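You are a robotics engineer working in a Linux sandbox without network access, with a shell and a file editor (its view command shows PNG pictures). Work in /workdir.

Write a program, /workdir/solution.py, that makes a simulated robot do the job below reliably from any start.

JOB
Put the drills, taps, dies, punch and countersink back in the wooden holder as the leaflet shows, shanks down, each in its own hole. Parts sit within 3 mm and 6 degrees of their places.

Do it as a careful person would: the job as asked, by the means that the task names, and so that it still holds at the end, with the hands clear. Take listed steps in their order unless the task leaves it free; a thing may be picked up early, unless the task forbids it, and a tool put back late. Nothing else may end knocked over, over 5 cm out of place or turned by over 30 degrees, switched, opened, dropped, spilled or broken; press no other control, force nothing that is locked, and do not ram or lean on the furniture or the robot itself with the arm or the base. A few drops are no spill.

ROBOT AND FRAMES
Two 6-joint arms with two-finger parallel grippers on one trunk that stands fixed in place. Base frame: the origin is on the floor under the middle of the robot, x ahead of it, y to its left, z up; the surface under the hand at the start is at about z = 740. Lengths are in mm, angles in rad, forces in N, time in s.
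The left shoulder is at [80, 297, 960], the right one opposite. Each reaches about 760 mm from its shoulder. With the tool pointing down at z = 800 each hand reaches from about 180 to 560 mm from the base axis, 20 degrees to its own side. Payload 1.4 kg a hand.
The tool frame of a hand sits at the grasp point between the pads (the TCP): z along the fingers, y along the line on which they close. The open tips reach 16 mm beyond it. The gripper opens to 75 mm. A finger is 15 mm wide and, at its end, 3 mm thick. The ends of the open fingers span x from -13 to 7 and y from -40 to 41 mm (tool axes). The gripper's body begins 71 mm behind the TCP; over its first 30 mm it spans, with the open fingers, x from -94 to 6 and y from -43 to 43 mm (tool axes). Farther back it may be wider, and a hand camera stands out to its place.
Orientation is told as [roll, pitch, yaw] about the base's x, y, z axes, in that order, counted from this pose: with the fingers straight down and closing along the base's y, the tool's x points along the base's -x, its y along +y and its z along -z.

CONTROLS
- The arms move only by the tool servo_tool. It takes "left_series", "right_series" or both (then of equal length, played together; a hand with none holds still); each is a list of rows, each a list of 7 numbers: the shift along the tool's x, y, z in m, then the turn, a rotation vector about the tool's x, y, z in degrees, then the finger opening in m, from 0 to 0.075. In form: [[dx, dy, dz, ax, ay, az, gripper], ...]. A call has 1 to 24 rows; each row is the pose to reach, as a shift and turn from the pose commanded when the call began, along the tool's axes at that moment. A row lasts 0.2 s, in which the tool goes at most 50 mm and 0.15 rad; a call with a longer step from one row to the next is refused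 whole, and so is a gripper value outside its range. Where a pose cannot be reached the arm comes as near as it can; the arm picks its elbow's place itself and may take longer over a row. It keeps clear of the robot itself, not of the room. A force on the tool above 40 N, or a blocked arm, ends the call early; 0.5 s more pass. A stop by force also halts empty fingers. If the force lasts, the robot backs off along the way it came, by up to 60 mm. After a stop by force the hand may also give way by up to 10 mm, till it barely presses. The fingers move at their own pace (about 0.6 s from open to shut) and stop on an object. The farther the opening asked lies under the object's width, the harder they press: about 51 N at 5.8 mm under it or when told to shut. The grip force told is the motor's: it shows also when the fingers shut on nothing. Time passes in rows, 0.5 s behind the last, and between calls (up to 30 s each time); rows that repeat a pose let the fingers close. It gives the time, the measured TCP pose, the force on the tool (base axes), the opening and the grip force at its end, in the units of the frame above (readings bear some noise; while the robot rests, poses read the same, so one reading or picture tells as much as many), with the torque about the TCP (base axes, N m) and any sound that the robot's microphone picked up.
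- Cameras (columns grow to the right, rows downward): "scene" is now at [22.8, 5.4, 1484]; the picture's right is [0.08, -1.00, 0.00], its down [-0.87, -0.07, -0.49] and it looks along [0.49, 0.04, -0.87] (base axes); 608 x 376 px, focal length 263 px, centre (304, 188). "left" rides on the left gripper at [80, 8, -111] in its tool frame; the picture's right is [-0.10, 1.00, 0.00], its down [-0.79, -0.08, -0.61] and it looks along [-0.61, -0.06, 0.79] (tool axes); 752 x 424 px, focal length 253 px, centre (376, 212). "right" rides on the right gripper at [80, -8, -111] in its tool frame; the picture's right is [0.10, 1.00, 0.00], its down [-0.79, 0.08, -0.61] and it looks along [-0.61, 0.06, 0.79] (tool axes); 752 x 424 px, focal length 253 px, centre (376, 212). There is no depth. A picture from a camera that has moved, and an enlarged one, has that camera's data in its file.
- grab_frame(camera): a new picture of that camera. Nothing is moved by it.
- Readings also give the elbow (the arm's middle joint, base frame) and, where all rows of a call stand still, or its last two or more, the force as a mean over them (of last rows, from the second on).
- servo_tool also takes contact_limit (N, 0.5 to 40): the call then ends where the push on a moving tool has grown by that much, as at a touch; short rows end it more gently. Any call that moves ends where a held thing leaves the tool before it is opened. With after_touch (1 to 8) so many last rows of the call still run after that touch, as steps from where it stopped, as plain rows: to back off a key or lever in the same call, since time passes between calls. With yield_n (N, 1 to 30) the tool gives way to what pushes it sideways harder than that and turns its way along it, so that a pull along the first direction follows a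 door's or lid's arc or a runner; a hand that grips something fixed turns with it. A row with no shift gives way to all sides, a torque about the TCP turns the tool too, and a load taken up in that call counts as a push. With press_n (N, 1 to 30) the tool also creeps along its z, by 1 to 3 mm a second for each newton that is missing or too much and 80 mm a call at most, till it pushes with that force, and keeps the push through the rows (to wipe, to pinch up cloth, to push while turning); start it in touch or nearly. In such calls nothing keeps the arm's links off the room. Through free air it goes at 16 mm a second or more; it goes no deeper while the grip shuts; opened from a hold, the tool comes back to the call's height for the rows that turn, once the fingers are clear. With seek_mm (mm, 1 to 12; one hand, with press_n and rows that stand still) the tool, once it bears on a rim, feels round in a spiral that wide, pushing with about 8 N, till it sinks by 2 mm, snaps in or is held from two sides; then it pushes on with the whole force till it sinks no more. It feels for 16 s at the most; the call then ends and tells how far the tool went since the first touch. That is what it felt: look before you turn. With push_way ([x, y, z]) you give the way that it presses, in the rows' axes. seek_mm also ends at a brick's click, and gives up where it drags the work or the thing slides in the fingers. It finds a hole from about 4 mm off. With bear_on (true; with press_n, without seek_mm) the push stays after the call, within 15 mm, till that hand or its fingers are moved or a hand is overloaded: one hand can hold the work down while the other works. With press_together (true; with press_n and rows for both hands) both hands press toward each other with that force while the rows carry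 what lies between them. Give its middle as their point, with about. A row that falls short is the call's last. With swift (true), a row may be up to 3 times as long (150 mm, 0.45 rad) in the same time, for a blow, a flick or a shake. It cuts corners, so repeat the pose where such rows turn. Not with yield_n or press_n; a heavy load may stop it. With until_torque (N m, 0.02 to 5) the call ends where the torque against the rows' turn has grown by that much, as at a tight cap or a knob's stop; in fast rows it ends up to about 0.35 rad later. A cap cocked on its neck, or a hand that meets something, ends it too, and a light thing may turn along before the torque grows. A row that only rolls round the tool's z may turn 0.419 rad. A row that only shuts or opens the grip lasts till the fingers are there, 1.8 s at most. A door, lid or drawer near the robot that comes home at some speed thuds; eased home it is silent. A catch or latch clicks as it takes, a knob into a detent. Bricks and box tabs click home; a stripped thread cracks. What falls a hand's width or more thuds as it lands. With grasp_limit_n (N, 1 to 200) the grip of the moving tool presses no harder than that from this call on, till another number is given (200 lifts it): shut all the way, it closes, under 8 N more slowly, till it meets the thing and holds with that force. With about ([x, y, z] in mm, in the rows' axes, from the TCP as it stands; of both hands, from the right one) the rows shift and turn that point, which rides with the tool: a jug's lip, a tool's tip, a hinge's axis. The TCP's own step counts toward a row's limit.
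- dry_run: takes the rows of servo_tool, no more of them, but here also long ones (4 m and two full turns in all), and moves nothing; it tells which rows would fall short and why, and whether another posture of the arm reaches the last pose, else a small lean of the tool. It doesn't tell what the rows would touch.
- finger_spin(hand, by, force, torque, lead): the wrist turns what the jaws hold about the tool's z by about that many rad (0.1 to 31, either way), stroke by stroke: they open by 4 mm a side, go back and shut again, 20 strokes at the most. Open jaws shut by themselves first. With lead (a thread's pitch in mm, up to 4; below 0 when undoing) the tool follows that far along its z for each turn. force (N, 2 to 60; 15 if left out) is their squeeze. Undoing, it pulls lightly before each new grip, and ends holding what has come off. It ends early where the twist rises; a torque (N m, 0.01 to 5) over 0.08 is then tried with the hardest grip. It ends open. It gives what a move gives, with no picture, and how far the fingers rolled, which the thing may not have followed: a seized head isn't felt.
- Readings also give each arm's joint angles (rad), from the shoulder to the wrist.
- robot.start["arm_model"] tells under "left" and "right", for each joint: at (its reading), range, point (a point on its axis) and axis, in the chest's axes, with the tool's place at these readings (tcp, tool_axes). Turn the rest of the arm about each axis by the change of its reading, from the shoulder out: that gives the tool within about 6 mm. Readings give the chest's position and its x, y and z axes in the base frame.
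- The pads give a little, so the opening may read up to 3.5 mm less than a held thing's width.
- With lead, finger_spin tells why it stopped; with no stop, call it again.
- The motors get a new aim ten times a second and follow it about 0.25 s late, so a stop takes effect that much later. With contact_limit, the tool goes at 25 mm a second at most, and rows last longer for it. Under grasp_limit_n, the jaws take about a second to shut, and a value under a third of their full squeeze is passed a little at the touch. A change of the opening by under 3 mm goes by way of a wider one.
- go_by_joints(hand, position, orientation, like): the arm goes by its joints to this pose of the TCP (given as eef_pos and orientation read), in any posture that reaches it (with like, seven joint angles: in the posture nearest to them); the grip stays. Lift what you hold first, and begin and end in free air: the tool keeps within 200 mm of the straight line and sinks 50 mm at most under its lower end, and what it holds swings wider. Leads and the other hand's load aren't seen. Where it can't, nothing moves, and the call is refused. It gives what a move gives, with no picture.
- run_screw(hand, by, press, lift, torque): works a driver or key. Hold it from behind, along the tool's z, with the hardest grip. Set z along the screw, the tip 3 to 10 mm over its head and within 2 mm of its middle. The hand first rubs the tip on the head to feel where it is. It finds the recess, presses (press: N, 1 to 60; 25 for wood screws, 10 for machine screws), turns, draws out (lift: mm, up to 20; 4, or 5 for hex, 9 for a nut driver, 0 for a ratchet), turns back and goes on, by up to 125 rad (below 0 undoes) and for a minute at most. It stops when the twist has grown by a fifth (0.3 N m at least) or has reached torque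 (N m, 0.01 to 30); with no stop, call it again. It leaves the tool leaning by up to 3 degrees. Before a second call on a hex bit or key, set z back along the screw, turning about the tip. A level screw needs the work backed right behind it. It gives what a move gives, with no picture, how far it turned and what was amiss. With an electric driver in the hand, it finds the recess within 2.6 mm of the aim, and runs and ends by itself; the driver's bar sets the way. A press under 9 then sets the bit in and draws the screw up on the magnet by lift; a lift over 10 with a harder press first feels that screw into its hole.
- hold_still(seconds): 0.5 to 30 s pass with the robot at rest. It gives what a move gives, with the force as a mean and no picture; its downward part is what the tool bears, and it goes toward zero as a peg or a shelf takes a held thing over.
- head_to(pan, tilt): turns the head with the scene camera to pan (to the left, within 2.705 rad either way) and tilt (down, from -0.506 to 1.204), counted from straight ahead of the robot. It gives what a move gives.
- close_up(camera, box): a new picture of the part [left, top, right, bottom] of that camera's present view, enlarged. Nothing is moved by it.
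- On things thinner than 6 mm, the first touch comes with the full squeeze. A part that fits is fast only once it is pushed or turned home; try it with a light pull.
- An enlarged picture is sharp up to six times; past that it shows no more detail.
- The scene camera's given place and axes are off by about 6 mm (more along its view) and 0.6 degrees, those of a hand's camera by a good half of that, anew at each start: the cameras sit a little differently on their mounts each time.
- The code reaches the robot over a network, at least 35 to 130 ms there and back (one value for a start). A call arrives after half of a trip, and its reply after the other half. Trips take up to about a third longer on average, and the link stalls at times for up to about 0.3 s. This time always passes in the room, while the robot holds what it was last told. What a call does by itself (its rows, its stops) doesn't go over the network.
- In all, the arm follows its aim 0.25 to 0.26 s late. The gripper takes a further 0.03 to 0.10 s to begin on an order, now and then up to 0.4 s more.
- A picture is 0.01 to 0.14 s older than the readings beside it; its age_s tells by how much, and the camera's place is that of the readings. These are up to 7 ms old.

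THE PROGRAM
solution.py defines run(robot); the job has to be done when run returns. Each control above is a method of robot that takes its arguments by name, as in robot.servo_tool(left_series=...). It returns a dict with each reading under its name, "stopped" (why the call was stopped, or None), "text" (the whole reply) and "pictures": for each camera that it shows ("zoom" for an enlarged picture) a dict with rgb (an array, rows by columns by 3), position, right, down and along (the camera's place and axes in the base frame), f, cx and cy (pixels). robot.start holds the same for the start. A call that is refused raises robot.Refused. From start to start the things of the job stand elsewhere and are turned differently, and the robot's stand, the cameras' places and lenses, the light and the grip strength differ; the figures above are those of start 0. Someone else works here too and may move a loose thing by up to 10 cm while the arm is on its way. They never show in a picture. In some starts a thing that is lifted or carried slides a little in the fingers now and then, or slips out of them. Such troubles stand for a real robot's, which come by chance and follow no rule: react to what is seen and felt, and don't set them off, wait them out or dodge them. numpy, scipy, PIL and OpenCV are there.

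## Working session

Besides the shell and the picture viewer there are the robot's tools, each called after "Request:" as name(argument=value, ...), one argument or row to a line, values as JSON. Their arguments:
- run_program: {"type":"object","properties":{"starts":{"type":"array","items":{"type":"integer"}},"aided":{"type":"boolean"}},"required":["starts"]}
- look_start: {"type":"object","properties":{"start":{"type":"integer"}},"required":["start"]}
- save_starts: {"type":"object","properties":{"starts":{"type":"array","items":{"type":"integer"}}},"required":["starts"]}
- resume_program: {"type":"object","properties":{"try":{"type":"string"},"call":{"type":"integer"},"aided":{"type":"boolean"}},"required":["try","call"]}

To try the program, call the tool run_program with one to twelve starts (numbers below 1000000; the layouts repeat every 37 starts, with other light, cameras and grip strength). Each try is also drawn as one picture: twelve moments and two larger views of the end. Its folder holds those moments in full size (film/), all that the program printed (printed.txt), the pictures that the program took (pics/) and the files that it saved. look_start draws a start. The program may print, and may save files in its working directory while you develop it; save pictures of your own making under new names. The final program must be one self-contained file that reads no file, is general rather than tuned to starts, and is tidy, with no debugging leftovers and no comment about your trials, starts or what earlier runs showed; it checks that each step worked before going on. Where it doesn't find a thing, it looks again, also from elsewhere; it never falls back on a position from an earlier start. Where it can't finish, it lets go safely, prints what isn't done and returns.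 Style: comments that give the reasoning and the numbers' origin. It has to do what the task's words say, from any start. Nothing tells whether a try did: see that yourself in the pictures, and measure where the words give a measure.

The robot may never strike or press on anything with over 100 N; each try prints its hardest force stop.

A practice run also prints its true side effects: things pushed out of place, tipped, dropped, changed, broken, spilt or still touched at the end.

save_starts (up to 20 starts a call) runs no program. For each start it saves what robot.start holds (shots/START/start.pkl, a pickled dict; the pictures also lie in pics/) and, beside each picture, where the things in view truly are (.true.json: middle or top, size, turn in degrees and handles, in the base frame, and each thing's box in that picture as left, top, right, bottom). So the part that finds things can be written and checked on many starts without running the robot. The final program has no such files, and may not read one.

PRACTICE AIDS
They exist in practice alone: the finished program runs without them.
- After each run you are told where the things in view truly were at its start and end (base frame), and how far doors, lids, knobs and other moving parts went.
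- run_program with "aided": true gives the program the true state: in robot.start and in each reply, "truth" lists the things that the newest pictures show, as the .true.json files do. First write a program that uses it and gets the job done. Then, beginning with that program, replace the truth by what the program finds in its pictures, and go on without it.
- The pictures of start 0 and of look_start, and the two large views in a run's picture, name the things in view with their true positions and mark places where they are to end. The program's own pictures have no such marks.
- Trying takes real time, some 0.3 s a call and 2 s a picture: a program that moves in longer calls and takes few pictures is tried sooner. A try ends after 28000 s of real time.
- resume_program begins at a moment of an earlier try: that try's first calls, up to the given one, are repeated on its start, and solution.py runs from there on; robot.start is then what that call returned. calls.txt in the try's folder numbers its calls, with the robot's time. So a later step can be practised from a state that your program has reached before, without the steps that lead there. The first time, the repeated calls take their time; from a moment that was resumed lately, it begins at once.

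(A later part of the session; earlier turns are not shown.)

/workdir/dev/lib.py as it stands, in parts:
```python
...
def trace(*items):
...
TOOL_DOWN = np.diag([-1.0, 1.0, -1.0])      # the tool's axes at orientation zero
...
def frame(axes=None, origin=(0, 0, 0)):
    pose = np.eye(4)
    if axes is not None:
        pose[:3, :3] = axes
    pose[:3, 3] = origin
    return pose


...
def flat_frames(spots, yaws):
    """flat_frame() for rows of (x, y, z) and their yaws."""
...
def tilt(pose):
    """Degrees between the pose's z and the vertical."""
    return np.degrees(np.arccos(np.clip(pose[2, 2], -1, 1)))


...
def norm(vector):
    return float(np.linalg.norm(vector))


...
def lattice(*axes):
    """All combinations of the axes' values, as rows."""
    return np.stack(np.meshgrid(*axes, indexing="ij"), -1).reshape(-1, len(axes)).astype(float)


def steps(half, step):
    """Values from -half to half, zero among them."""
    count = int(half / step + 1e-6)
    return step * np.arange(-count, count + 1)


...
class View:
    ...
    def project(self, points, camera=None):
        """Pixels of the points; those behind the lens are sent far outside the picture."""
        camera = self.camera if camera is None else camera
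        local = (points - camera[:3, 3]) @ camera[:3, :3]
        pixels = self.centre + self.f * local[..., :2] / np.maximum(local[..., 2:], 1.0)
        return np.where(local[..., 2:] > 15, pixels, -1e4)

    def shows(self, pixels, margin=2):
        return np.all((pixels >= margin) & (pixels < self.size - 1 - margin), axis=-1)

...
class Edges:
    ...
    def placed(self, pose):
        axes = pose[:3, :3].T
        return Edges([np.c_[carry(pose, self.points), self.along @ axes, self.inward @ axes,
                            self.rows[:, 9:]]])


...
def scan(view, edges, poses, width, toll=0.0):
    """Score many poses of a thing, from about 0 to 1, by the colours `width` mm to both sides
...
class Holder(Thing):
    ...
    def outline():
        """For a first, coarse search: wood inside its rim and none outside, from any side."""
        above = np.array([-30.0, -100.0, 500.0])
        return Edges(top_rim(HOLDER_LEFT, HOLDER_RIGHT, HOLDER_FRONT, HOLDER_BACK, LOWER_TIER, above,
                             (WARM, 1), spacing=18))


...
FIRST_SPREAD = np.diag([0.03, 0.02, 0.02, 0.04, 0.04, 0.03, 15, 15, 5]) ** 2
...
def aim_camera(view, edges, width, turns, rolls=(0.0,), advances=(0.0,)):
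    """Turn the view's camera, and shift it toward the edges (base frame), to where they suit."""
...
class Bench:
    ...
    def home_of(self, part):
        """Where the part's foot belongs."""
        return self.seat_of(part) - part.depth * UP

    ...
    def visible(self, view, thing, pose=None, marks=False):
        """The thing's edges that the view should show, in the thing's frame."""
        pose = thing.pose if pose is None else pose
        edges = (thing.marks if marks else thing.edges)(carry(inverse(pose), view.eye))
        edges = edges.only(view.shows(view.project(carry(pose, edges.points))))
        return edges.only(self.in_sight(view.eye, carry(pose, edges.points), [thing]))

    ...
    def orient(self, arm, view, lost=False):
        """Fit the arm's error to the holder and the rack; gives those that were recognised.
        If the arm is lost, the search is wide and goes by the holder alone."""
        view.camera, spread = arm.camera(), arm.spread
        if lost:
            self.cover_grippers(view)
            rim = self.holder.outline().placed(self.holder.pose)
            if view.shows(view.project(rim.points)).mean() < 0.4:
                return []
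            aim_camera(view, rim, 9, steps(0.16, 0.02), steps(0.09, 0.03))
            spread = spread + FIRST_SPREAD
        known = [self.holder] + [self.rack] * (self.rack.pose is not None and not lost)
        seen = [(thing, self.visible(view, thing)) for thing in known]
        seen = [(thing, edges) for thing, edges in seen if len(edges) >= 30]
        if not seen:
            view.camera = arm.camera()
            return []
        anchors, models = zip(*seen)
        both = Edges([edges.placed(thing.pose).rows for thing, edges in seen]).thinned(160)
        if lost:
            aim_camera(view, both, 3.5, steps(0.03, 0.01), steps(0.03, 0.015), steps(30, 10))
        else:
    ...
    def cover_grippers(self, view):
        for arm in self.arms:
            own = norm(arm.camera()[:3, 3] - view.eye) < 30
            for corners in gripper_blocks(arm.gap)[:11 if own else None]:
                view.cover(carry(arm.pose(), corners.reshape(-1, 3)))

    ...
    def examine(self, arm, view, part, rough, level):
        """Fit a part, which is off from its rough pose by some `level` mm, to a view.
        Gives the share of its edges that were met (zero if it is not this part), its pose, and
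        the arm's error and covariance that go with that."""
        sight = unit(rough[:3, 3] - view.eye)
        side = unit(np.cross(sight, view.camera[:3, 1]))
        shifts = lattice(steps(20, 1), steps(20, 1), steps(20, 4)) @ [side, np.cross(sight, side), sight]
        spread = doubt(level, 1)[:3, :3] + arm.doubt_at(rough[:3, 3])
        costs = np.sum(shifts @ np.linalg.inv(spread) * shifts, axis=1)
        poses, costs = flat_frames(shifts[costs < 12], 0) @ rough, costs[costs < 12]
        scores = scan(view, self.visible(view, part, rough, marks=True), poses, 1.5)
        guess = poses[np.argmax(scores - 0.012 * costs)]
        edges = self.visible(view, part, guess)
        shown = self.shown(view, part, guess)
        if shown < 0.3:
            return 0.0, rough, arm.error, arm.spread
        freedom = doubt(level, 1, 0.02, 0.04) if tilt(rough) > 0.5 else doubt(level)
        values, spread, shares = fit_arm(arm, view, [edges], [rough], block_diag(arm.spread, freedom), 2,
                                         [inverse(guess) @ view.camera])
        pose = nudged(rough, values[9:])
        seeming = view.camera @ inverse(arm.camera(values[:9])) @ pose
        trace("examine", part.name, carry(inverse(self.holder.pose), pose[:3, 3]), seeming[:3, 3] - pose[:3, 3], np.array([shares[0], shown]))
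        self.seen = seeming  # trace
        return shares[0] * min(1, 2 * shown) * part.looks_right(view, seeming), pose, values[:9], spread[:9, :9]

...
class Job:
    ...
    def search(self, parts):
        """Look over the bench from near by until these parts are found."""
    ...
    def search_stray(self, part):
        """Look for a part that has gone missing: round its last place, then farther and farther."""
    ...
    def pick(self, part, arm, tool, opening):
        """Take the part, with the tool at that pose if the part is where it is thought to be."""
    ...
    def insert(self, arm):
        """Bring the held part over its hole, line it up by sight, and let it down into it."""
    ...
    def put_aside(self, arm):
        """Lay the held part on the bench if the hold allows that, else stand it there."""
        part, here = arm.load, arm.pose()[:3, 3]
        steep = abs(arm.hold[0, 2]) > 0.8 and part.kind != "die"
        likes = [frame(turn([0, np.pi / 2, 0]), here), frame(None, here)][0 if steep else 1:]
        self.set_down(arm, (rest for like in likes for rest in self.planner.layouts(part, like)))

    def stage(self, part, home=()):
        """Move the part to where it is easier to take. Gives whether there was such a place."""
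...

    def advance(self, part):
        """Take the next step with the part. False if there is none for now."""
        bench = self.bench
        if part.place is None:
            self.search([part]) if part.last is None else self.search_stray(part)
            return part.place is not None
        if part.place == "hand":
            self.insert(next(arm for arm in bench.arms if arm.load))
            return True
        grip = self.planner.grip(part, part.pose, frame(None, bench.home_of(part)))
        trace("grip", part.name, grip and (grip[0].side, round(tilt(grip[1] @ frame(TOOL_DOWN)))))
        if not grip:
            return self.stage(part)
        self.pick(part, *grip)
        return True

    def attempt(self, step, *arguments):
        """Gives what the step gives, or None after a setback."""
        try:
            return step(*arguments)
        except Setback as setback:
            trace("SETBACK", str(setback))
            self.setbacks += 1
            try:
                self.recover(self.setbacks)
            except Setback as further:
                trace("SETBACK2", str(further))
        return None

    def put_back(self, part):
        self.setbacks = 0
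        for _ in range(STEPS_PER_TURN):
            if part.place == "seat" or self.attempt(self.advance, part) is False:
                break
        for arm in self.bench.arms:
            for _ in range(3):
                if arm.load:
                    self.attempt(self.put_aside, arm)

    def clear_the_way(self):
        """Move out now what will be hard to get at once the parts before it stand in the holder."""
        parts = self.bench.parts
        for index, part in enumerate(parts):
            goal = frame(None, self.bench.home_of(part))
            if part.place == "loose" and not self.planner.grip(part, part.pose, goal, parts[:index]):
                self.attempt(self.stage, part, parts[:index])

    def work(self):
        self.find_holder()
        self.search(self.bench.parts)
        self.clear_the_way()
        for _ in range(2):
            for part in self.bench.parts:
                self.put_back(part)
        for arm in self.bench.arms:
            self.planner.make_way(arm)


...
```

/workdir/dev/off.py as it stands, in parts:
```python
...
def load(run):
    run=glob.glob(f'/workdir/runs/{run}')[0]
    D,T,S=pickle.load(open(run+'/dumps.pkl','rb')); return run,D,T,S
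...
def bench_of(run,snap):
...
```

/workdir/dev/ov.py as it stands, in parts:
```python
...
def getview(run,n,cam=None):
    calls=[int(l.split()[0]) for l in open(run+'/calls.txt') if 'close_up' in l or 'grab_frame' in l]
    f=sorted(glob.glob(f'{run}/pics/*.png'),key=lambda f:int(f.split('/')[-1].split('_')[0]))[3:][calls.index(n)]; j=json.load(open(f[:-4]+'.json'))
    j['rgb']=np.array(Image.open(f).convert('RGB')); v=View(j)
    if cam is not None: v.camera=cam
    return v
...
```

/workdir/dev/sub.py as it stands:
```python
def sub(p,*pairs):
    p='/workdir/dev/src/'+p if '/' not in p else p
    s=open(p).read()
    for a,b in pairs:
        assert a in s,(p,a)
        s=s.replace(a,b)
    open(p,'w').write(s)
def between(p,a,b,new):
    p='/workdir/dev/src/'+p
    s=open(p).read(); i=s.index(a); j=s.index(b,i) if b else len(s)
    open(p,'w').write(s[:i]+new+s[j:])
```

View /workdir/dev/m.png

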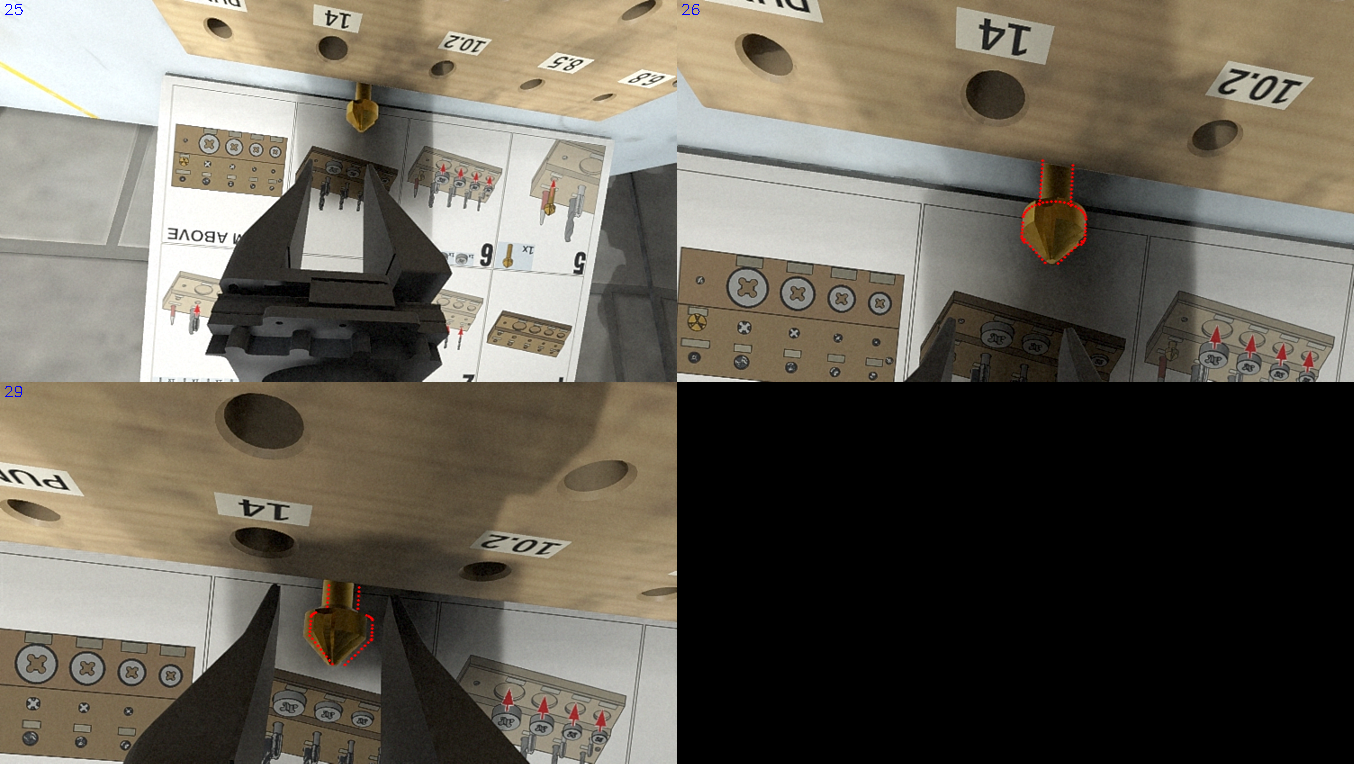

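```bash
cd /workdir/dev; export OMP_NUM_THREADS=1; cat t17.py | head -30; cat > /tmp/e9.py <<'E'
import sys; sys.path.insert(0,'/workdir/dev')
from sub import *
sub('50_bench.py',('''        if lost:
            self.cover_grippers(view)
            rim = self.holder.outline().placed(self.holder.pose)
            if view.shows(view.project(rim.points)).mean() < 0.4:
                return []
            aim_camera(view, rim, 9, steps(0.16, 0.02), steps(0.09, 0.03))
            spread = spread + FIRST_SPREAD
''','''        rim = self.holder.outline().placed(self.holder.pose)
        whole = view.shows(view.project(rim.points)).mean() > 0.4
        if lost:
            self.cover_grippers(view)
            spread = spread + FIRST_SPREAD
        if lost and whole:
            aim_camera(view, rim, 9, steps(0.16, 0.02), steps(0.09, 0.03))
'''),('''        known = [self.holder] + [self.rack] * (self.rack.pose is not None and not lost)
''','''        known = [self.holder] if lost or self.rack.pose is None else [self.holder, self.rack]
'''),('''        if lost:
            aim_camera(view, both, 3.5, steps(0.03, 0.01), steps(0.03, 0.015), steps(30, 10))
''','''        if lost:
            # From near by, the search stays under half of the way from one column to the next.
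            turns = steps(0.03, 0.01) if whole else steps(20, 2) / norm(both.points.mean(axis=0) - view.eye)
            aim_camera(view, both, 3.5, turns, steps(0.03, 0.015), steps(30, 10))
'''),('''        scores = scan(view, self.visible(view, part, rough, marks=True), poses, 1.5)
        guess = poses[np.argmax(scores - 0.012 * costs)]
''','''        marks = self.visible(view, part, rough, marks=True)
        guess = poses[np.argmax(scan(view, marks, poses, 1.5) - 0.012 * costs)]
        shifts = lattice(steps(1.5, 0.5), steps(1.5, 0.5)) @ [side, np.cross(sight, side)]
        poses = flat_frames(shifts, 0) @ guess
        guess = poses[np.argmax(scan(view, marks, poses, 0.6) - 0.02 * np.linalg.norm(shifts, axis=1))]
'''))
between('70_job.py','    def advance(self','    def attempt(','''    def advance(self, part, before):
        """Take the next step with the part; False if there is none for now. While the parts
        `before` it are still to go in, it is only moved if they would be in the way of taking it."""
        bench = self.bench
        if part.place is None:
            self.search([part]) if part.last is None else self.search_stray(part)
            return part.place is not None
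        if part.place == "hand":
            arm = next(arm for arm in bench.arms if arm.load)
            self.put_aside(arm) if before else self.insert(arm)
            return True
        grip = self.planner.grip(part, part.pose, frame(None, bench.home_of(part)), before)
        trace("grip", part.name, grip and (grip[0].side, round(tilt(grip[1] @ frame(TOOL_DOWN))), grip[2]))
        if not grip:
            return self.stage(part, before)
        if not before:
            self.pick(part, *grip)
        return not before

''')
sub('70_job.py',('def put_back(self, part):','def put_back(self, part, before=()):'),('self.attempt(self.advance, part) is False','self.attempt(self.advance, part, before) is False'))
between('70_job.py','    def clear_the_way','    def work(','')
sub('70_job.py',('''        self.clear_the_way()
''','''        for index, part in enumerate(self.bench.parts):
            if part.place == "loose":
                self.put_back(part, before=self.bench.parts[:index])
'''))
E
python3 /tmp/e9.py; ./build.sh dev/harness.py; cat > t27.py <<'E'
# re-run examine on dumps
from off import *
import lib
for r in sys.argv[1:]:
    run,D,T,S=load(r); o=[]
    for d in D:
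        if d[0]!='examine': continue
        B,J=bench_of(run,d[3]); arm=next(a for a in B.arms if a.side==d[1]); part=B.names[d[4]]; v=getview(run,*d[2][0])
        for t in B.parts:
            if t.place=='bench': t.place='loose'
        o.append('%.2f'%B.examine(arm,v,part,part.pose,2)[0])
    print(r,*o)
E
python3 t27.py 024_start10 022_start1 022_start3 022_start4 022_start5 023_start9 023_start2
```

```text
# re-run examine on logged views (arm faked at the camera)
from off import *
import lib
def rerun(r,ns,level=3,prior=None):
    run,D,T,S=load(r); L,H=pickle.load(open(run+'/log.pkl','rb')); B,J=bench_of(run,D[0][3]); ims=[]
    for n,name,side in ns:
        e=[e for e in L if e[0]==n and e[2]==name][-1]; v=getview(run,n,e[1]); arm=B.arms[side]
        for a in B.arms: a.load=None; a.angles=a.home.copy()
        for p in B.parts:
            if p.place=='hand': p.place='rack'
        arm.angles=arm.angles_for(v.camera@inverse(arm.mount))[0]; arm.gap=45; arm.spread=arm.spread+np.diag([.005]*6+[0]*3)**2
        part=B.names[name]; rough=part.pose
        sh,pose,err,sp=B.examine(arm,v,part,rough,level); print(n,lib.TRACE[-2] if sh else lib.TRACE[-1:],'prior',carry(inverse(H),rough[:3,3]).round())
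        im=draw(v,[(carry(B.seen,B.visible(v,part,B.seen).points),(255,0,0))],1.5); c=(v.project(carry(B.seen,part.length/2*UP))*1.5).astype(int)
        ims.append(np.pad(im,((130,130),(130,130),(0,0)))[c[1]:c[1]+260,c[0]:c[0]+260])
    return ims
if __name__=='__main__':
    ims=rerun('022_start3',[(505,'M8 die',1),(516,'M8 die',1)])+rerun('022_start5',[(367,'countersink',0),(370,'countersink',0)])+rerun('022_start6',[(n,'M10 die',1) for n in (458,460,462)])+rerun('022_start4',[(n,'countersink',1) for n in (338,340,342)])
    save(grid(ims,5))
024_start10 0.75 0.92
022_start1
022_start3
022_start4
022_start5
023_start9 0.77 0.78 0.91 0.82 0.87 0.86 0.83 0.87 0.79 0.77 0.73 0.70 0.72 0.70 0.72
023_start2 0.64 0.67 0.73 0.78 0.84 0.77 0.86 0.78 0.79 0.76 0.77 0.70 0.74 0.72 0.81
```

```bash
cd /workdir; wc -l dev/src/*.py; ls runs | tail -5; cat dev/build.sh; cat dev/harness.py; cat dev/drops.py
```

```text
    15 dev/src/05_trace.py
   145 dev/src/10_geometry.py
   193 dev/src/20_edges.py
   361 dev/src/30_things.py
   229 dev/src/40_arm.py
   313 dev/src/50_bench.py
   144 dev/src/55_strays.py
   301 dev/src/60_moves.py
   411 dev/src/70_job.py
  2112 total
023_start2
023_start8
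023_start9
024_start10
024_start9
#!/bin/bash
cd /workdir; cat dev/src/*.py > dev/lib.py; cp dev/lib.py solution.py
[ -n "$1" ] && cat "$1" >> solution.py
python3 -m py_compile solution.py


# ---- dev harness ----
import sys, copy, pickle, time, traceback, json
_run = run
class Counted:
    def __init__(s, r): s.r = r; s.n = 0; s.start = r.start; s.Refused = r.Refused; s.clock = 0
    def __getattr__(s, name):
        f = getattr(s.r, name)
        def g(*a, **k):
            s.n += 1; out = f(*a, **k); s.clock = out.get('clock', s.clock)
            if 'truth' in out and name in ('grab_frame','close_up'): TRUTH[s.n] = out['truth']
            if out.get('stopped'): trace('STOPPED', s.n, out['stopped'])
            t = out.get('text', '')
            for l in t.splitlines():
                if any(w in l.lower() for w in ('sound', 'thud', 'click', 'short', 'heard')): trace('TEXT', s.n, l[:200])
            return out
        return g
LOG = []; TRUTH = {}; DUMPS = []
def snap(b):
    return dict(things={getattr(t,'name',type(t).__name__):(t.pose, getattr(t,'place',None), t.spread) for t in (b.holder,b.rack,b.leaflet,*b.parts)},
                arms=[dict({k:v for k,v in vars(a).items() if k in ('angles','error','spread','gap','opening','mount','hold','aim','told','mount_share')}, load=a.load and a.load.name) for a in b.arms])
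def run(robot):
    R = Counted(robot); t0 = time.time()
    _trace = globals()['trace']
    globals()['trace'] = lambda *a: _trace(f'#{R.n}', *a)
    _pic, _meas = Arm.picture, Bench.measure
    def pic(self, *a, **k):
        v = _pic(self, *a, **k); v.n = R.n; return v
    def meas(self, views, thing, *a, **k):
      out = _meas(self, views, thing, *a, **k)
      for view in views:
        e = self.visible(view, thing, out[0])
        LOG.append((getattr(view, 'n', -1), view.camera, getattr(thing, 'name', 'rack'), out[0], out[2], carry(out[0], e.points).astype('f4')))
      return out
    Arm.picture, Bench.measure = pic, meas
    _vol = Job.views_of_load
    def vol(self, arm, lookers):
        views = _vol(self, arm, lookers)
        DUMPS.append((sys._getframe(1).f_code.co_name, arm.side, [(v.n, v.camera) for v in views], copy.deepcopy(snap(self.bench))))
        return views
    Job.views_of_load = vol
    _ex = Bench.examine
    def ex(self, arm, view, part, rough, level):
        if level < 4: DUMPS.append(('examine', arm.side, [(view.n, view.camera)], copy.deepcopy(snap(self)), part.name))
        self.seen = rough
        out = _ex(self, arm, view, part, rough, level)
        LOG.append((view.n, view.camera, part.name, self.seen, out[0], carry(self.seen, self.visible(view, part, self.seen).points).astype('f4')))
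        return out
    Bench.examine = ex
    G = globals(); _rf, _lr = G['refine'], G['likely_rests']
    def rf(bench, views, part, pose):
        out = _rf(bench, views, part, pose)
        DUMPS.append(('refine', None, [(v.n, v.camera) for v in views], copy.deepcopy(snap(bench)), part.name, pose, out))
        for view in views: LOG.append((view.n, view.camera, part.name, out[1], out[0], carry(out[1], bench.visible(view, part, out[1]).points).astype('f4')))
        return out
    def lr(bench, views, part, centre):
        DUMPS.append(('stray', None, [(v.n, v.camera) for v in views], copy.deepcopy(snap(bench)), part.name, centre))
        return _lr(bench, views, part, centre)
    G['refine'], G['likely_rests'] = rf, lr
    _init = Job.__init__; J = []
    def init(self, r): _init(self, r); J.append(self)
    Job.__init__ = init
    try: _run(R)
    except BaseException as e:
        TRACE.append(traceback.format_exc()); print('EXC', repr(e)[:150])
    finally:
        open('trace.txt', 'w').write('\n'.join(TRACE) + '\n')
        b = J[0].bench
        pickle.dump((LOG, b.holder.pose), open('log.pkl', 'wb'))
        pickle.dump((DUMPS, TRUTH, snap(b)), open('dumps.pkl', 'wb'))
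        print('calls', R.n, 'clock', round(R.clock), 'real', round(time.time() - t0), 'seated', sum(p.place == 'seat' for p in b.parts), 'setbacks', sum('SETBACK' in l for l in TRACE), 'lost', sum('LOST' in l for l in TRACE))


# ---- dev: provoke drops ----
import random
DROP = dict(chance=0.55, left=None, rng=random.Random())
_play = Arm.play
def play(self, aims, opening=None, **o):
    part = self.load
    if part is not None and DROP.get('part') is not part:
        DROP['part'] = part
        DROP['left'] = DROP['rng'].choice([2, 2, 2, 3, 4, 4, 5]) if part.name not in DROP and DROP['rng'].random() < DROP['chance'] * (0.5 if part.kind == 'die' else 1) else None
    if part is not None and DROP['left'] is not None and opening in (None, 0) and not o:
        DROP['left'] -= 1
        if DROP['left'] == 0:
            DROP['left'] = None; DROP[part.name] = 1
            k = DROP['rng'].randrange(len(aims))
            if k: _play(self, aims[:k], opening)
            _play(self, (aims[k:k + 2] + [aims[-1]])[:2], 2 * part.radius + 3.5)
            _play(self, [self.aim] * 2, 0)
            self.stopped = 'left the tool (provoked)'; trace('PROVOKED', part.name)
            return
    _play(self, aims, opening, **o)
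Arm.play = play
```

```bash
cd /workdir/dev; cat src/70_job.py
```

```text
# ---------------------------------------------------------------------------------------
# The job
# ---------------------------------------------------------------------------------------

# Spots in the holder's frame that are looked at, in turn, for things that are missing.
SEARCH_SPOTS = ((-40, 170), (-120, -330), (60, -330), (90, -90), (-150, -60), (90, 150), (-140, 280))
STEPS_PER_TURN = 14     # a part takes two steps, and up to six more each time that it falls


class Job:
    def __init__(self, robot):
        self.robot = robot
        self.bench = Bench(robot)
        self.planner = Planner(self.bench)
        self.setbacks = 0       # with the part that is being put back

    # --- finding things ---

    def find_holder(self):
        """Spread the hands high over the bench, then take the likeliest holder that the hands'
        cameras confirm."""
        bench = self.bench
        for ahead, aside, lean in ((290, 230, 5), (260, 330, 15), (330, 150, 10)):
            for arm in bench.arms:
                spot = (ahead, aside * np.sign(arm.base[1]), BENCH_Z + 230)
                self.planner.move(arm, frame(hand_axes(0, lean), spot), opening=60)
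                arm.find_fingers()
            views = [arm.picture() for arm in bench.arms]
            scene = View(self.robot.grab_frame(camera="scene")["pictures"]["scene"])
            for source in (scene, *views):
                for _, bench.holder.pose in sorted(bench.holder_candidates(source), key=lambda c: -c[0])[:2]:
                    oriented = [(arm, view) for arm, view in zip(bench.arms, views) if bench.orient(arm, view, True)]
                    for arm, view in oriented:
                        bench.take_stock(arm, view)
                    if oriented:
                        return True
        return False

    def search(self, parts):
        """Look over the bench from near by until these parts are found."""
        bench, planner = self.bench, self.planner
        for spot in SEARCH_SPOTS:
            if all(part.place for part in parts):
                return
            point = carry(bench.holder.pose, [(*spot, 10)])
            for arm in sorted(bench.arms, key=lambda arm: norm(point - arm.base)):
                pose = planner.viewpoint(arm, point, 300, 30)
                if pose is not None:
                    planner.travel(arm, pose, 60)
                    arm.find_fingers()
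                    bench.take_stock(arm, bench.look(arm))
                    break

    def watch(self, spot):
        """Have both hands' cameras look at the spot, from two sides. Gives the arms that do."""
        planner, lookers, across = self.planner, [], None
        for arm in sorted(self.bench.arms, key=lambda arm: norm(spot - arm.base)):
            pose = planner.viewpoint(arm, spot[None], 280, 45 if lookers else 25, across)
            if pose is None and lookers:
                pose = planner.viewpoint(arm, spot[None], 280, 45)
            if pose is not None and planner.try_travel(arm, pose, 70, shy=bool(lookers)):
                lookers.append(arm)
                across = np.degrees(bearing(pose[:3, 2]))
        return lookers

    def search_stray(self, part):
        """Look for a part that has gone missing: round its last place, then farther and farther."""
        bench = self.bench
        spots = carry(bench.holder.pose, [(*spot, 0) for spot in SEARCH_SPOTS])
        for x, y, _ in (part.last, *sorted(spots, key=lambda spot: norm(spot - part.last))):
            spot = np.array([x, y, BENCH_Z + UPPER_TIER + 10])
            lookers = self.watch(spot)
            pose = find_stray(bench, lookers, part, spot) if lookers else None
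            if pose is not None:
                return self.settle(part, pose)

    def settle(self, part, pose):
        """Note where the part has been seen, and whether that is home. The bounds leave room for
        the hole's play and the errors of sight, and lie within the job's 3 mm and 6 degrees."""
        miss = pose[:3, 3] - self.bench.home_of(part)
        trace("settle", part.name, miss, tilt(pose))
        if norm(miss[:2]) < 2.0 and abs(miss[2]) < (2.0 if part.kind == "die" else 3.0) and tilt(pose) < 4.5:
            part.place, part.pose = "seat", frame(None, self.bench.home_of(part))
            return
        feet, _ = standing(self.bench, part, pose[None, :3, 3])
        flat = tilt(pose) < 4 and abs(feet[0, 2] - pose[2, 3]) < 3
        part.place, part.pose = "loose", frame(None, feet[0]) if flat else pose

    def sight(self, arm, part, level):
        """Measure the part from the hand that is about to take it. Someone may have moved it."""
        bench = self.bench
        view = bench.look(arm, part.middle(part.pose) if lies(part.pose) else carry(part.pose, min(part.length, 20) * UP), 2)
        if part.place == "rack":
            if bench.rack not in view.anchors:
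                view = bench.look(arm)
                bench.cover_grippers(view)
                bench.find_rack(view)
                raise Setback("the rack is not where it was")
        elif bench.shown(view, part, part.pose) > 0.35:
            share, pose, error, spread = bench.examine(arm, view, part, part.pose, level)
            if share < (0.3 if part.kind == "tap" else 0.45):
                part.forget()
                raise Setback(f"the {part.name} is not where it was")
            part.pose, arm.error, arm.spread = pose, error, spread

    # --- taking a part ---

    def pick(self, part, arm, tool, opening):
        """Take the part, with the tool at that pose if the part is where it is thought to be."""
        bench, planner = self.bench, self.planner
        grasp, flat = inverse(part.pose) @ tool, lies(part.pose)
        way = UP if flat or part.kind == "die" else part.pose[:3, 2]

        def over(lift):
            return shifted(part.pose @ grasp, lift * way)

        clear = carry(part.pose, part.skin)[:, 2].max() - carry(tool, FINGER_END)[:, 2].min() + 22
        planner.travel(arm, over(clear), opening, onward=[over(0)])
        bench.look(arm)
        self.sight(arm, part, 3)
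        if norm(offset(arm.pose(), over(clear))[:2]) > 2:
            planner.move(arm, over(clear - 8))
        # The arm comes to rest some millimetres high or low. A lying peg is only caught from
        # right on the surface, so there the tips are aimed under it, which the soft arm takes up.
        allowed = np.array((4.0, 2.5) if flat else (1.5, 0.2 * part.length) if part.kind == "die" else (2.0, 4.0))
        for attempt in range(5):
            planner.move(arm, over(12), over(-3 if flat else 0), row_mm=8 if flat else 12, touching=flat)
            self.sight(arm, part, 1.2)
            miss = offset(arm.pose(), over(0))
            trace("pick miss", miss[:3], np.degrees(miss[3:]))
            if np.all(np.array([norm(miss[:2]), abs(miss[2])]) < allowed * (1 + attempt / 5)):
                break
        else:
            raise Setback(f"the fingers do not come to rest at the {part.name}")
        arm.grip(0, rows=4)
        trace("gap", part.name, arm.gap)
        if not self.holds(arm, part):
            arm.grip(opening, rows=3)
            planner.move(arm, shifted(arm.pose(), clear * way))
            part.forget()
            raise Setback(f"the {part.name} is not between the fingers")
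        arm.load, arm.hold, part.place = part, centred(inverse(arm.pose()) @ part.pose), "hand"
        planner.move(arm, shifted(arm.pose(), (RACK_TOP + 5) * way), row_mm=10)

    @staticmethod
    def holds(arm, part):
        """The pads give, so the gap may read up to 3.5 mm under the part's width."""
        return 2 * part.shank - 4 < arm.gap < 2 * part.radius + 2

    # --- putting it down ---

    def post_watcher(self, arm, spot, heading):
        """Have the other hand's camera look at the spot from the side. Gives the arms that see it."""
        planner, watcher = self.planner, self.planner.other(arm)
        points = spot + np.outer((4, 12, 22), UP)
        if not planner.sees(watcher, watcher.pose(), points, heading):
            pose = planner.viewpoint(watcher, points, 290, 55, heading)
            if pose is None or not planner.try_travel(watcher, pose, 60, shy=True):
                return [arm]
            self.bench.look(watcher)
        return [watcher, arm]

    def views_of_load(self, arm, lookers):
        foot = (arm.pose() @ arm.hold)[:3, 3]
        return [self.bench.look(looker, foot, np.clip(norm(looker.camera()[:3, 3] - foot) / 90, 2.5, 4))
                for looker in lookers]

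    def fit_load(self, arm, views, pose, spread, above=-1.0):
        """Fit the held part to the views, and note how it sits in the fingers if they show it."""
        pose, _, share, _ = self.bench.measure(views, arm.load, pose, spread, 2, above)
        trace("load", self.bench.shares, offset(arm.pose() @ arm.hold, pose)[:3], np.degrees(offset(arm.pose() @ arm.hold, pose)[3:5]))
        if share > 0.3:
            arm.hold = inverse(arm.pose()) @ pose
        return share > 0.3

    def gauge(self, arm, lookers):
        """Measure afresh how the part sits in the fingers. It may have swung about the line
        between the pads, or slid, so such poses are tried before each fit: first for its axis,
        then along that for its end."""
        bench, part, views = self.bench, arm.load, self.views_of_load(arm, lookers)
        pose = arm.pose() @ arm.hold
        models = [bench.visible(view, part, pose) for view in views]

        def likeliest(poses, width, costs, toll=0.0):
            scores = sum(scan(view, edges, poses, width, toll) for view, edges in zip(views, models))
            return poses[np.argmax(scores - costs)]

        swings, slides = lattice(np.radians(steps(30, 1.5)), np.arange(-4.5, 7, 1.5)).T
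        turns = np.array([frame(turn([0, a, 0]), PINCH - turn([0, a, 0]) @ PINCH) for a in swings])
        poses = arm.pose() @ turns @ arm.hold @ flat_frames(np.outer(slides, -UP), 0)
        pose = likeliest(poses, 1.5, 0.2 * np.abs(swings) + 0.002 * np.abs(slides))
        shifts = lattice(steps(3, 1), steps(3, 1), steps(3, 1))
        pose = likeliest(flat_frames(shifts, 0) @ pose, 1.0, 0.005 * np.linalg.norm(shifts, axis=1))
        if part.kind != "die":
            pose = bench.measure(views, part, pose, doubt(2, 0.1, 0.03), 2, above=6)[0]
            models = [part.profile(carry(inverse(pose), view.eye)) for view in views]
            for view in views:
                bench.cover_grippers(view)
                # The dark hole right under it would pass for more of its shank.
                view.cover(circle_edge(bench.seat_of(part), part.shank + 2, ANY, 12)[:, :3])
            slides = np.arange(-10, 25, 0.5)
            poses = pose @ flat_frames(np.outer(slides, -UP), 0)
            pose = likeliest(poses, 0.7, 0.001 * np.abs(slides), 0.25 if part.kind == "tap" else 0.5)
        if not self.fit_load(arm, views, pose, doubt(2, 1, 0.03)):
            raise Setback(f"the {part.name} cannot be made out in the fingers")

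    def track(self, arm, lookers):
        """Where the held part's foot is, or None if the part has shifted in the fingers. The
        foot's rim is not used, as it cannot be told from the hole's close under it."""
        views = self.views_of_load(arm, lookers)
        if self.fit_load(arm, views, arm.pose() @ arm.hold, doubt(0.4, 0.2, 0.004), above=2.0):
            return (arm.pose() @ arm.hold)[:3, 3]
        return None

    def lower(self, arm, mouth):
        """Let the part down in short steps, so that it presses only lightly if it meets the rim,
        where the soft arm would skid. Gives whether it went in."""
        part = arm.load
        depth = min(part.depth, grip_height(arm.hold))
        foot = (arm.pose() @ arm.hold)[:3, 3] - mouth
        for step in (foot[2] + 6, 12, 12, 12):
            self.planner.move(arm, shifted(arm.pose(), -min(step, foot[2] + depth + 3) * UP), row_mm=5, touching=True)
            self.bench.look(arm, mouth, 2.5)
            foot = (arm.pose() @ arm.hold)[:3, 3] - mouth
            trace("sunk", foot, arm.force)
            if norm(foot[:2]) > 2.0:
                return False
            if -foot[2] > 0.8 * depth:
                break
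        return -foot[2] > 0.4 * depth

    def stand(self, arm):
        """The frame for holding() at the mouth of the held part's hole."""
        bench, part = self.bench, arm.load
        # Even if it has slid up in the fingers, they stay over the holder.
        depth = part.depth if part.kind == "die" else min(part.depth, grip_height(arm.hold) - 8)
        score, spun = self.planner.stance(arm, part, arm.hold, frame(None, bench.seat_of(part) - depth * UP),
                                          2 * part.radius + RELEASE_ROOM, Obstacles(bench, [part]))
        if score < 0 or depth < 0.5 * part.depth:
            raise Setback(f"the {part.name} cannot be put in as it is held")
        return shifted(spun, depth * UP)

    def insert(self, arm):
        """Bring the held part over its hole, line it up by sight, and let it down into it."""
        bench, planner, part = self.bench, self.planner, arm.load
        mouth, stand = bench.seat_of(part), self.stand(arm)

        def over(lift):
            return holding(arm.hold, shifted(stand, lift * UP))

        planner.travel(arm, over(25), onward=[over(-part.depth)])
        bench.look(arm)
        lookers = self.post_watcher(arm, mouth, np.degrees(bearing(stand[:3, 0])))
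        # The base joint has backlash, so it is always brought in from the same side.
        aside = 5 * np.cross(UP, unit((mouth - arm.base) * [1, 1, 0]))
        foot = None
        for attempt in range(14):
            if foot is None:
                before = over(0)
                self.gauge(arm, lookers)
                if norm(offset(before, over(0))[3:]) > 0.06:
                    stand = self.stand(arm)     # it has swung, so the hand leans otherwise
                    planner.move(arm, over(30))
            planner.move(arm, shifted(over(20), aside), over(12), over(4), row_mm=8)
            foot = self.track(arm, lookers)
            trace("hover miss", None if foot is None else foot - mouth)
            if foot is None:
                planner.move(arm, over(25))
            elif norm((foot - mouth)[:2]) <= min(1.0 + 0.1 * attempt, 1.5):
                if self.lower(arm, mouth):
                    break
                planner.move(arm, shifted(arm.pose(), 30 * UP))
                foot = None
        else:
            raise Setback(f"the {part.name} does not go into its hole")
        self.release(arm, frame(None, bench.home_of(part)))
        self.check(part, lookers)

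    def check(self, part, lookers):
        """See whether the part, which is thought to be in its hole, sits there as it should."""
        bench = self.bench
        views = [bench.look(looker, bench.seat_of(part), 2.5) for looker in lookers]
        pose, _, share, _ = bench.measure(views, part, part.pose, doubt(1, 3 if part.kind == "die" else 1, 0.05), 3)
        trace("check", part.name, bench.shares)
        if share > 0.4:
            self.settle(part, pose)
        if part.place != "seat":
            part.forget()

    def set_down(self, arm, rests):
        """Put the held part on the bench, in the first of these poses that the arm can give it."""
        planner, part = self.planner, arm.load
        obstacles = Obstacles(self.bench, [part])
        for rest in rests:
            score, spun = planner.stance(arm, part, arm.hold, rest, 2 * part.radius + RELEASE_ROOM, obstacles)
            tool = holding(arm.hold, spun)
            if score > 0 and planner.try_travel(arm, shifted(tool, 25 * UP)):
                self.bench.look(arm)
                planner.move(arm, shifted(tool, -2 * UP), row_mm=6, touching=True)
                self.bench.look(arm)
                miss = (arm.pose() @ arm.hold)[:3, 3] - rest[:3, 3]
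                trace("set down", part.name, miss)
                return self.release(arm, shifted(rest, miss * [1, 1, 0]))
        raise Setback(f"there is no place to put the {part.name} down")

    def release(self, arm, pose):
        """Let go of the part, which should then be at that pose, and lift the hand off it."""
        part = arm.load
        arm.grip(2 * part.radius + RELEASE_ROOM, rows=3)
        arm.load = arm.hold = None
        part.place, part.pose = "loose", pose
        self.planner.move(arm, shifted(arm.pose(), 30 * UP), row_mm=12)

    # --- the steps, and what to do when one fails ---

    def recover(self, setbacks):
        """After a setback: feel whether a held part is still there, and get clear. If that
        was not enough, also put the part down, so that it is taken afresh."""
        planner = self.planner
        for arm in self.bench.arms:
            part = arm.load
            if part:
                arm.grip(0, rows=3)
                part.pose = arm.pose() @ arm.hold
                if not self.holds(arm, part):
                    trace("LOST", part.name, carry(inverse(self.bench.holder.pose), part.pose[:3, 3]), arm.gap)
                    arm.load = arm.hold = None
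                    part.forget()
            if arm.pose()[2, 3] < BENCH_Z + 130:
                planner.move(arm, planner.raised(arm, arm.pose(), arm.pose()[2, 3] + 36))
        if setbacks % 2 == 0:
            for arm in self.bench.arms:
                if arm.load:
                    self.put_aside(arm)
            for arm in self.bench.arms:
                planner.make_way(arm)

    def put_aside(self, arm):
        """Lay the held part on the bench if the hold allows that, else stand it there."""
        part, here = arm.load, arm.pose()[:3, 3]
        steep = abs(arm.hold[0, 2]) > 0.8 and part.kind != "die"
        likes = [frame(turn([0, np.pi / 2, 0]), here), frame(None, here)][0 if steep else 1:]
        self.set_down(arm, (rest for like in likes for rest in self.planner.layouts(part, like)))

    def stage(self, part, home=()):
        """Move the part to where it is easier to take. Gives whether there was such a place."""
        plan = self.planner.staging(part, home)
        trace("staging", part.name, plan and carry(inverse(self.bench.holder.pose), part.middle(plan[1])))
        if plan:
            grip, rest = plan
            self.pick(part, *grip)
            self.set_down(grip[0], [rest])
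        return bool(plan)

    def advance(self, part, before):
        """Take the next step with the part; False if there is none for now. While the parts
        `before` it are still to go in, it is only moved if they would be in the way of taking it."""
        bench = self.bench
        if part.place is None:
            self.search([part]) if part.last is None else self.search_stray(part)
            return part.place is not None
        if part.place == "hand":
            arm = next(arm for arm in bench.arms if arm.load)
            self.put_aside(arm) if before else self.insert(arm)
            return True
        grip = self.planner.grip(part, part.pose, frame(None, bench.home_of(part)), before)
        trace("grip", part.name, grip and (grip[0].side, round(tilt(grip[1] @ frame(TOOL_DOWN))), grip[2]))
        if not grip:
            return self.stage(part, before)
        if not before:
            self.pick(part, *grip)
        return not before

    def attempt(self, step, *arguments):
        """Gives what the step gives, or None after a setback."""
        try:
            return step(*arguments)
        except Setback as setback:
            trace("SETBACK", str(setback))
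            self.setbacks += 1
            try:
                self.recover(self.setbacks)
            except Setback as further:
                trace("SETBACK2", str(further))
        return None

    def put_back(self, part, before=()):
        self.setbacks = 0
        for _ in range(STEPS_PER_TURN):
            if part.place == "seat" or self.attempt(self.advance, part, before) is False:
                break
        for arm in self.bench.arms:
            for _ in range(3):
                if arm.load:
                    self.attempt(self.put_aside, arm)

    def work(self):
        self.find_holder()
        self.search(self.bench.parts)
        for index, part in enumerate(self.bench.parts):
            if part.place == "loose":
                self.put_back(part, before=self.bench.parts[:index])
        for _ in range(2):
            for part in self.bench.parts:
                self.put_back(part)
        for arm in self.bench.arms:
            self.planner.make_way(arm)


def run(robot):
    Job(robot).work()
```

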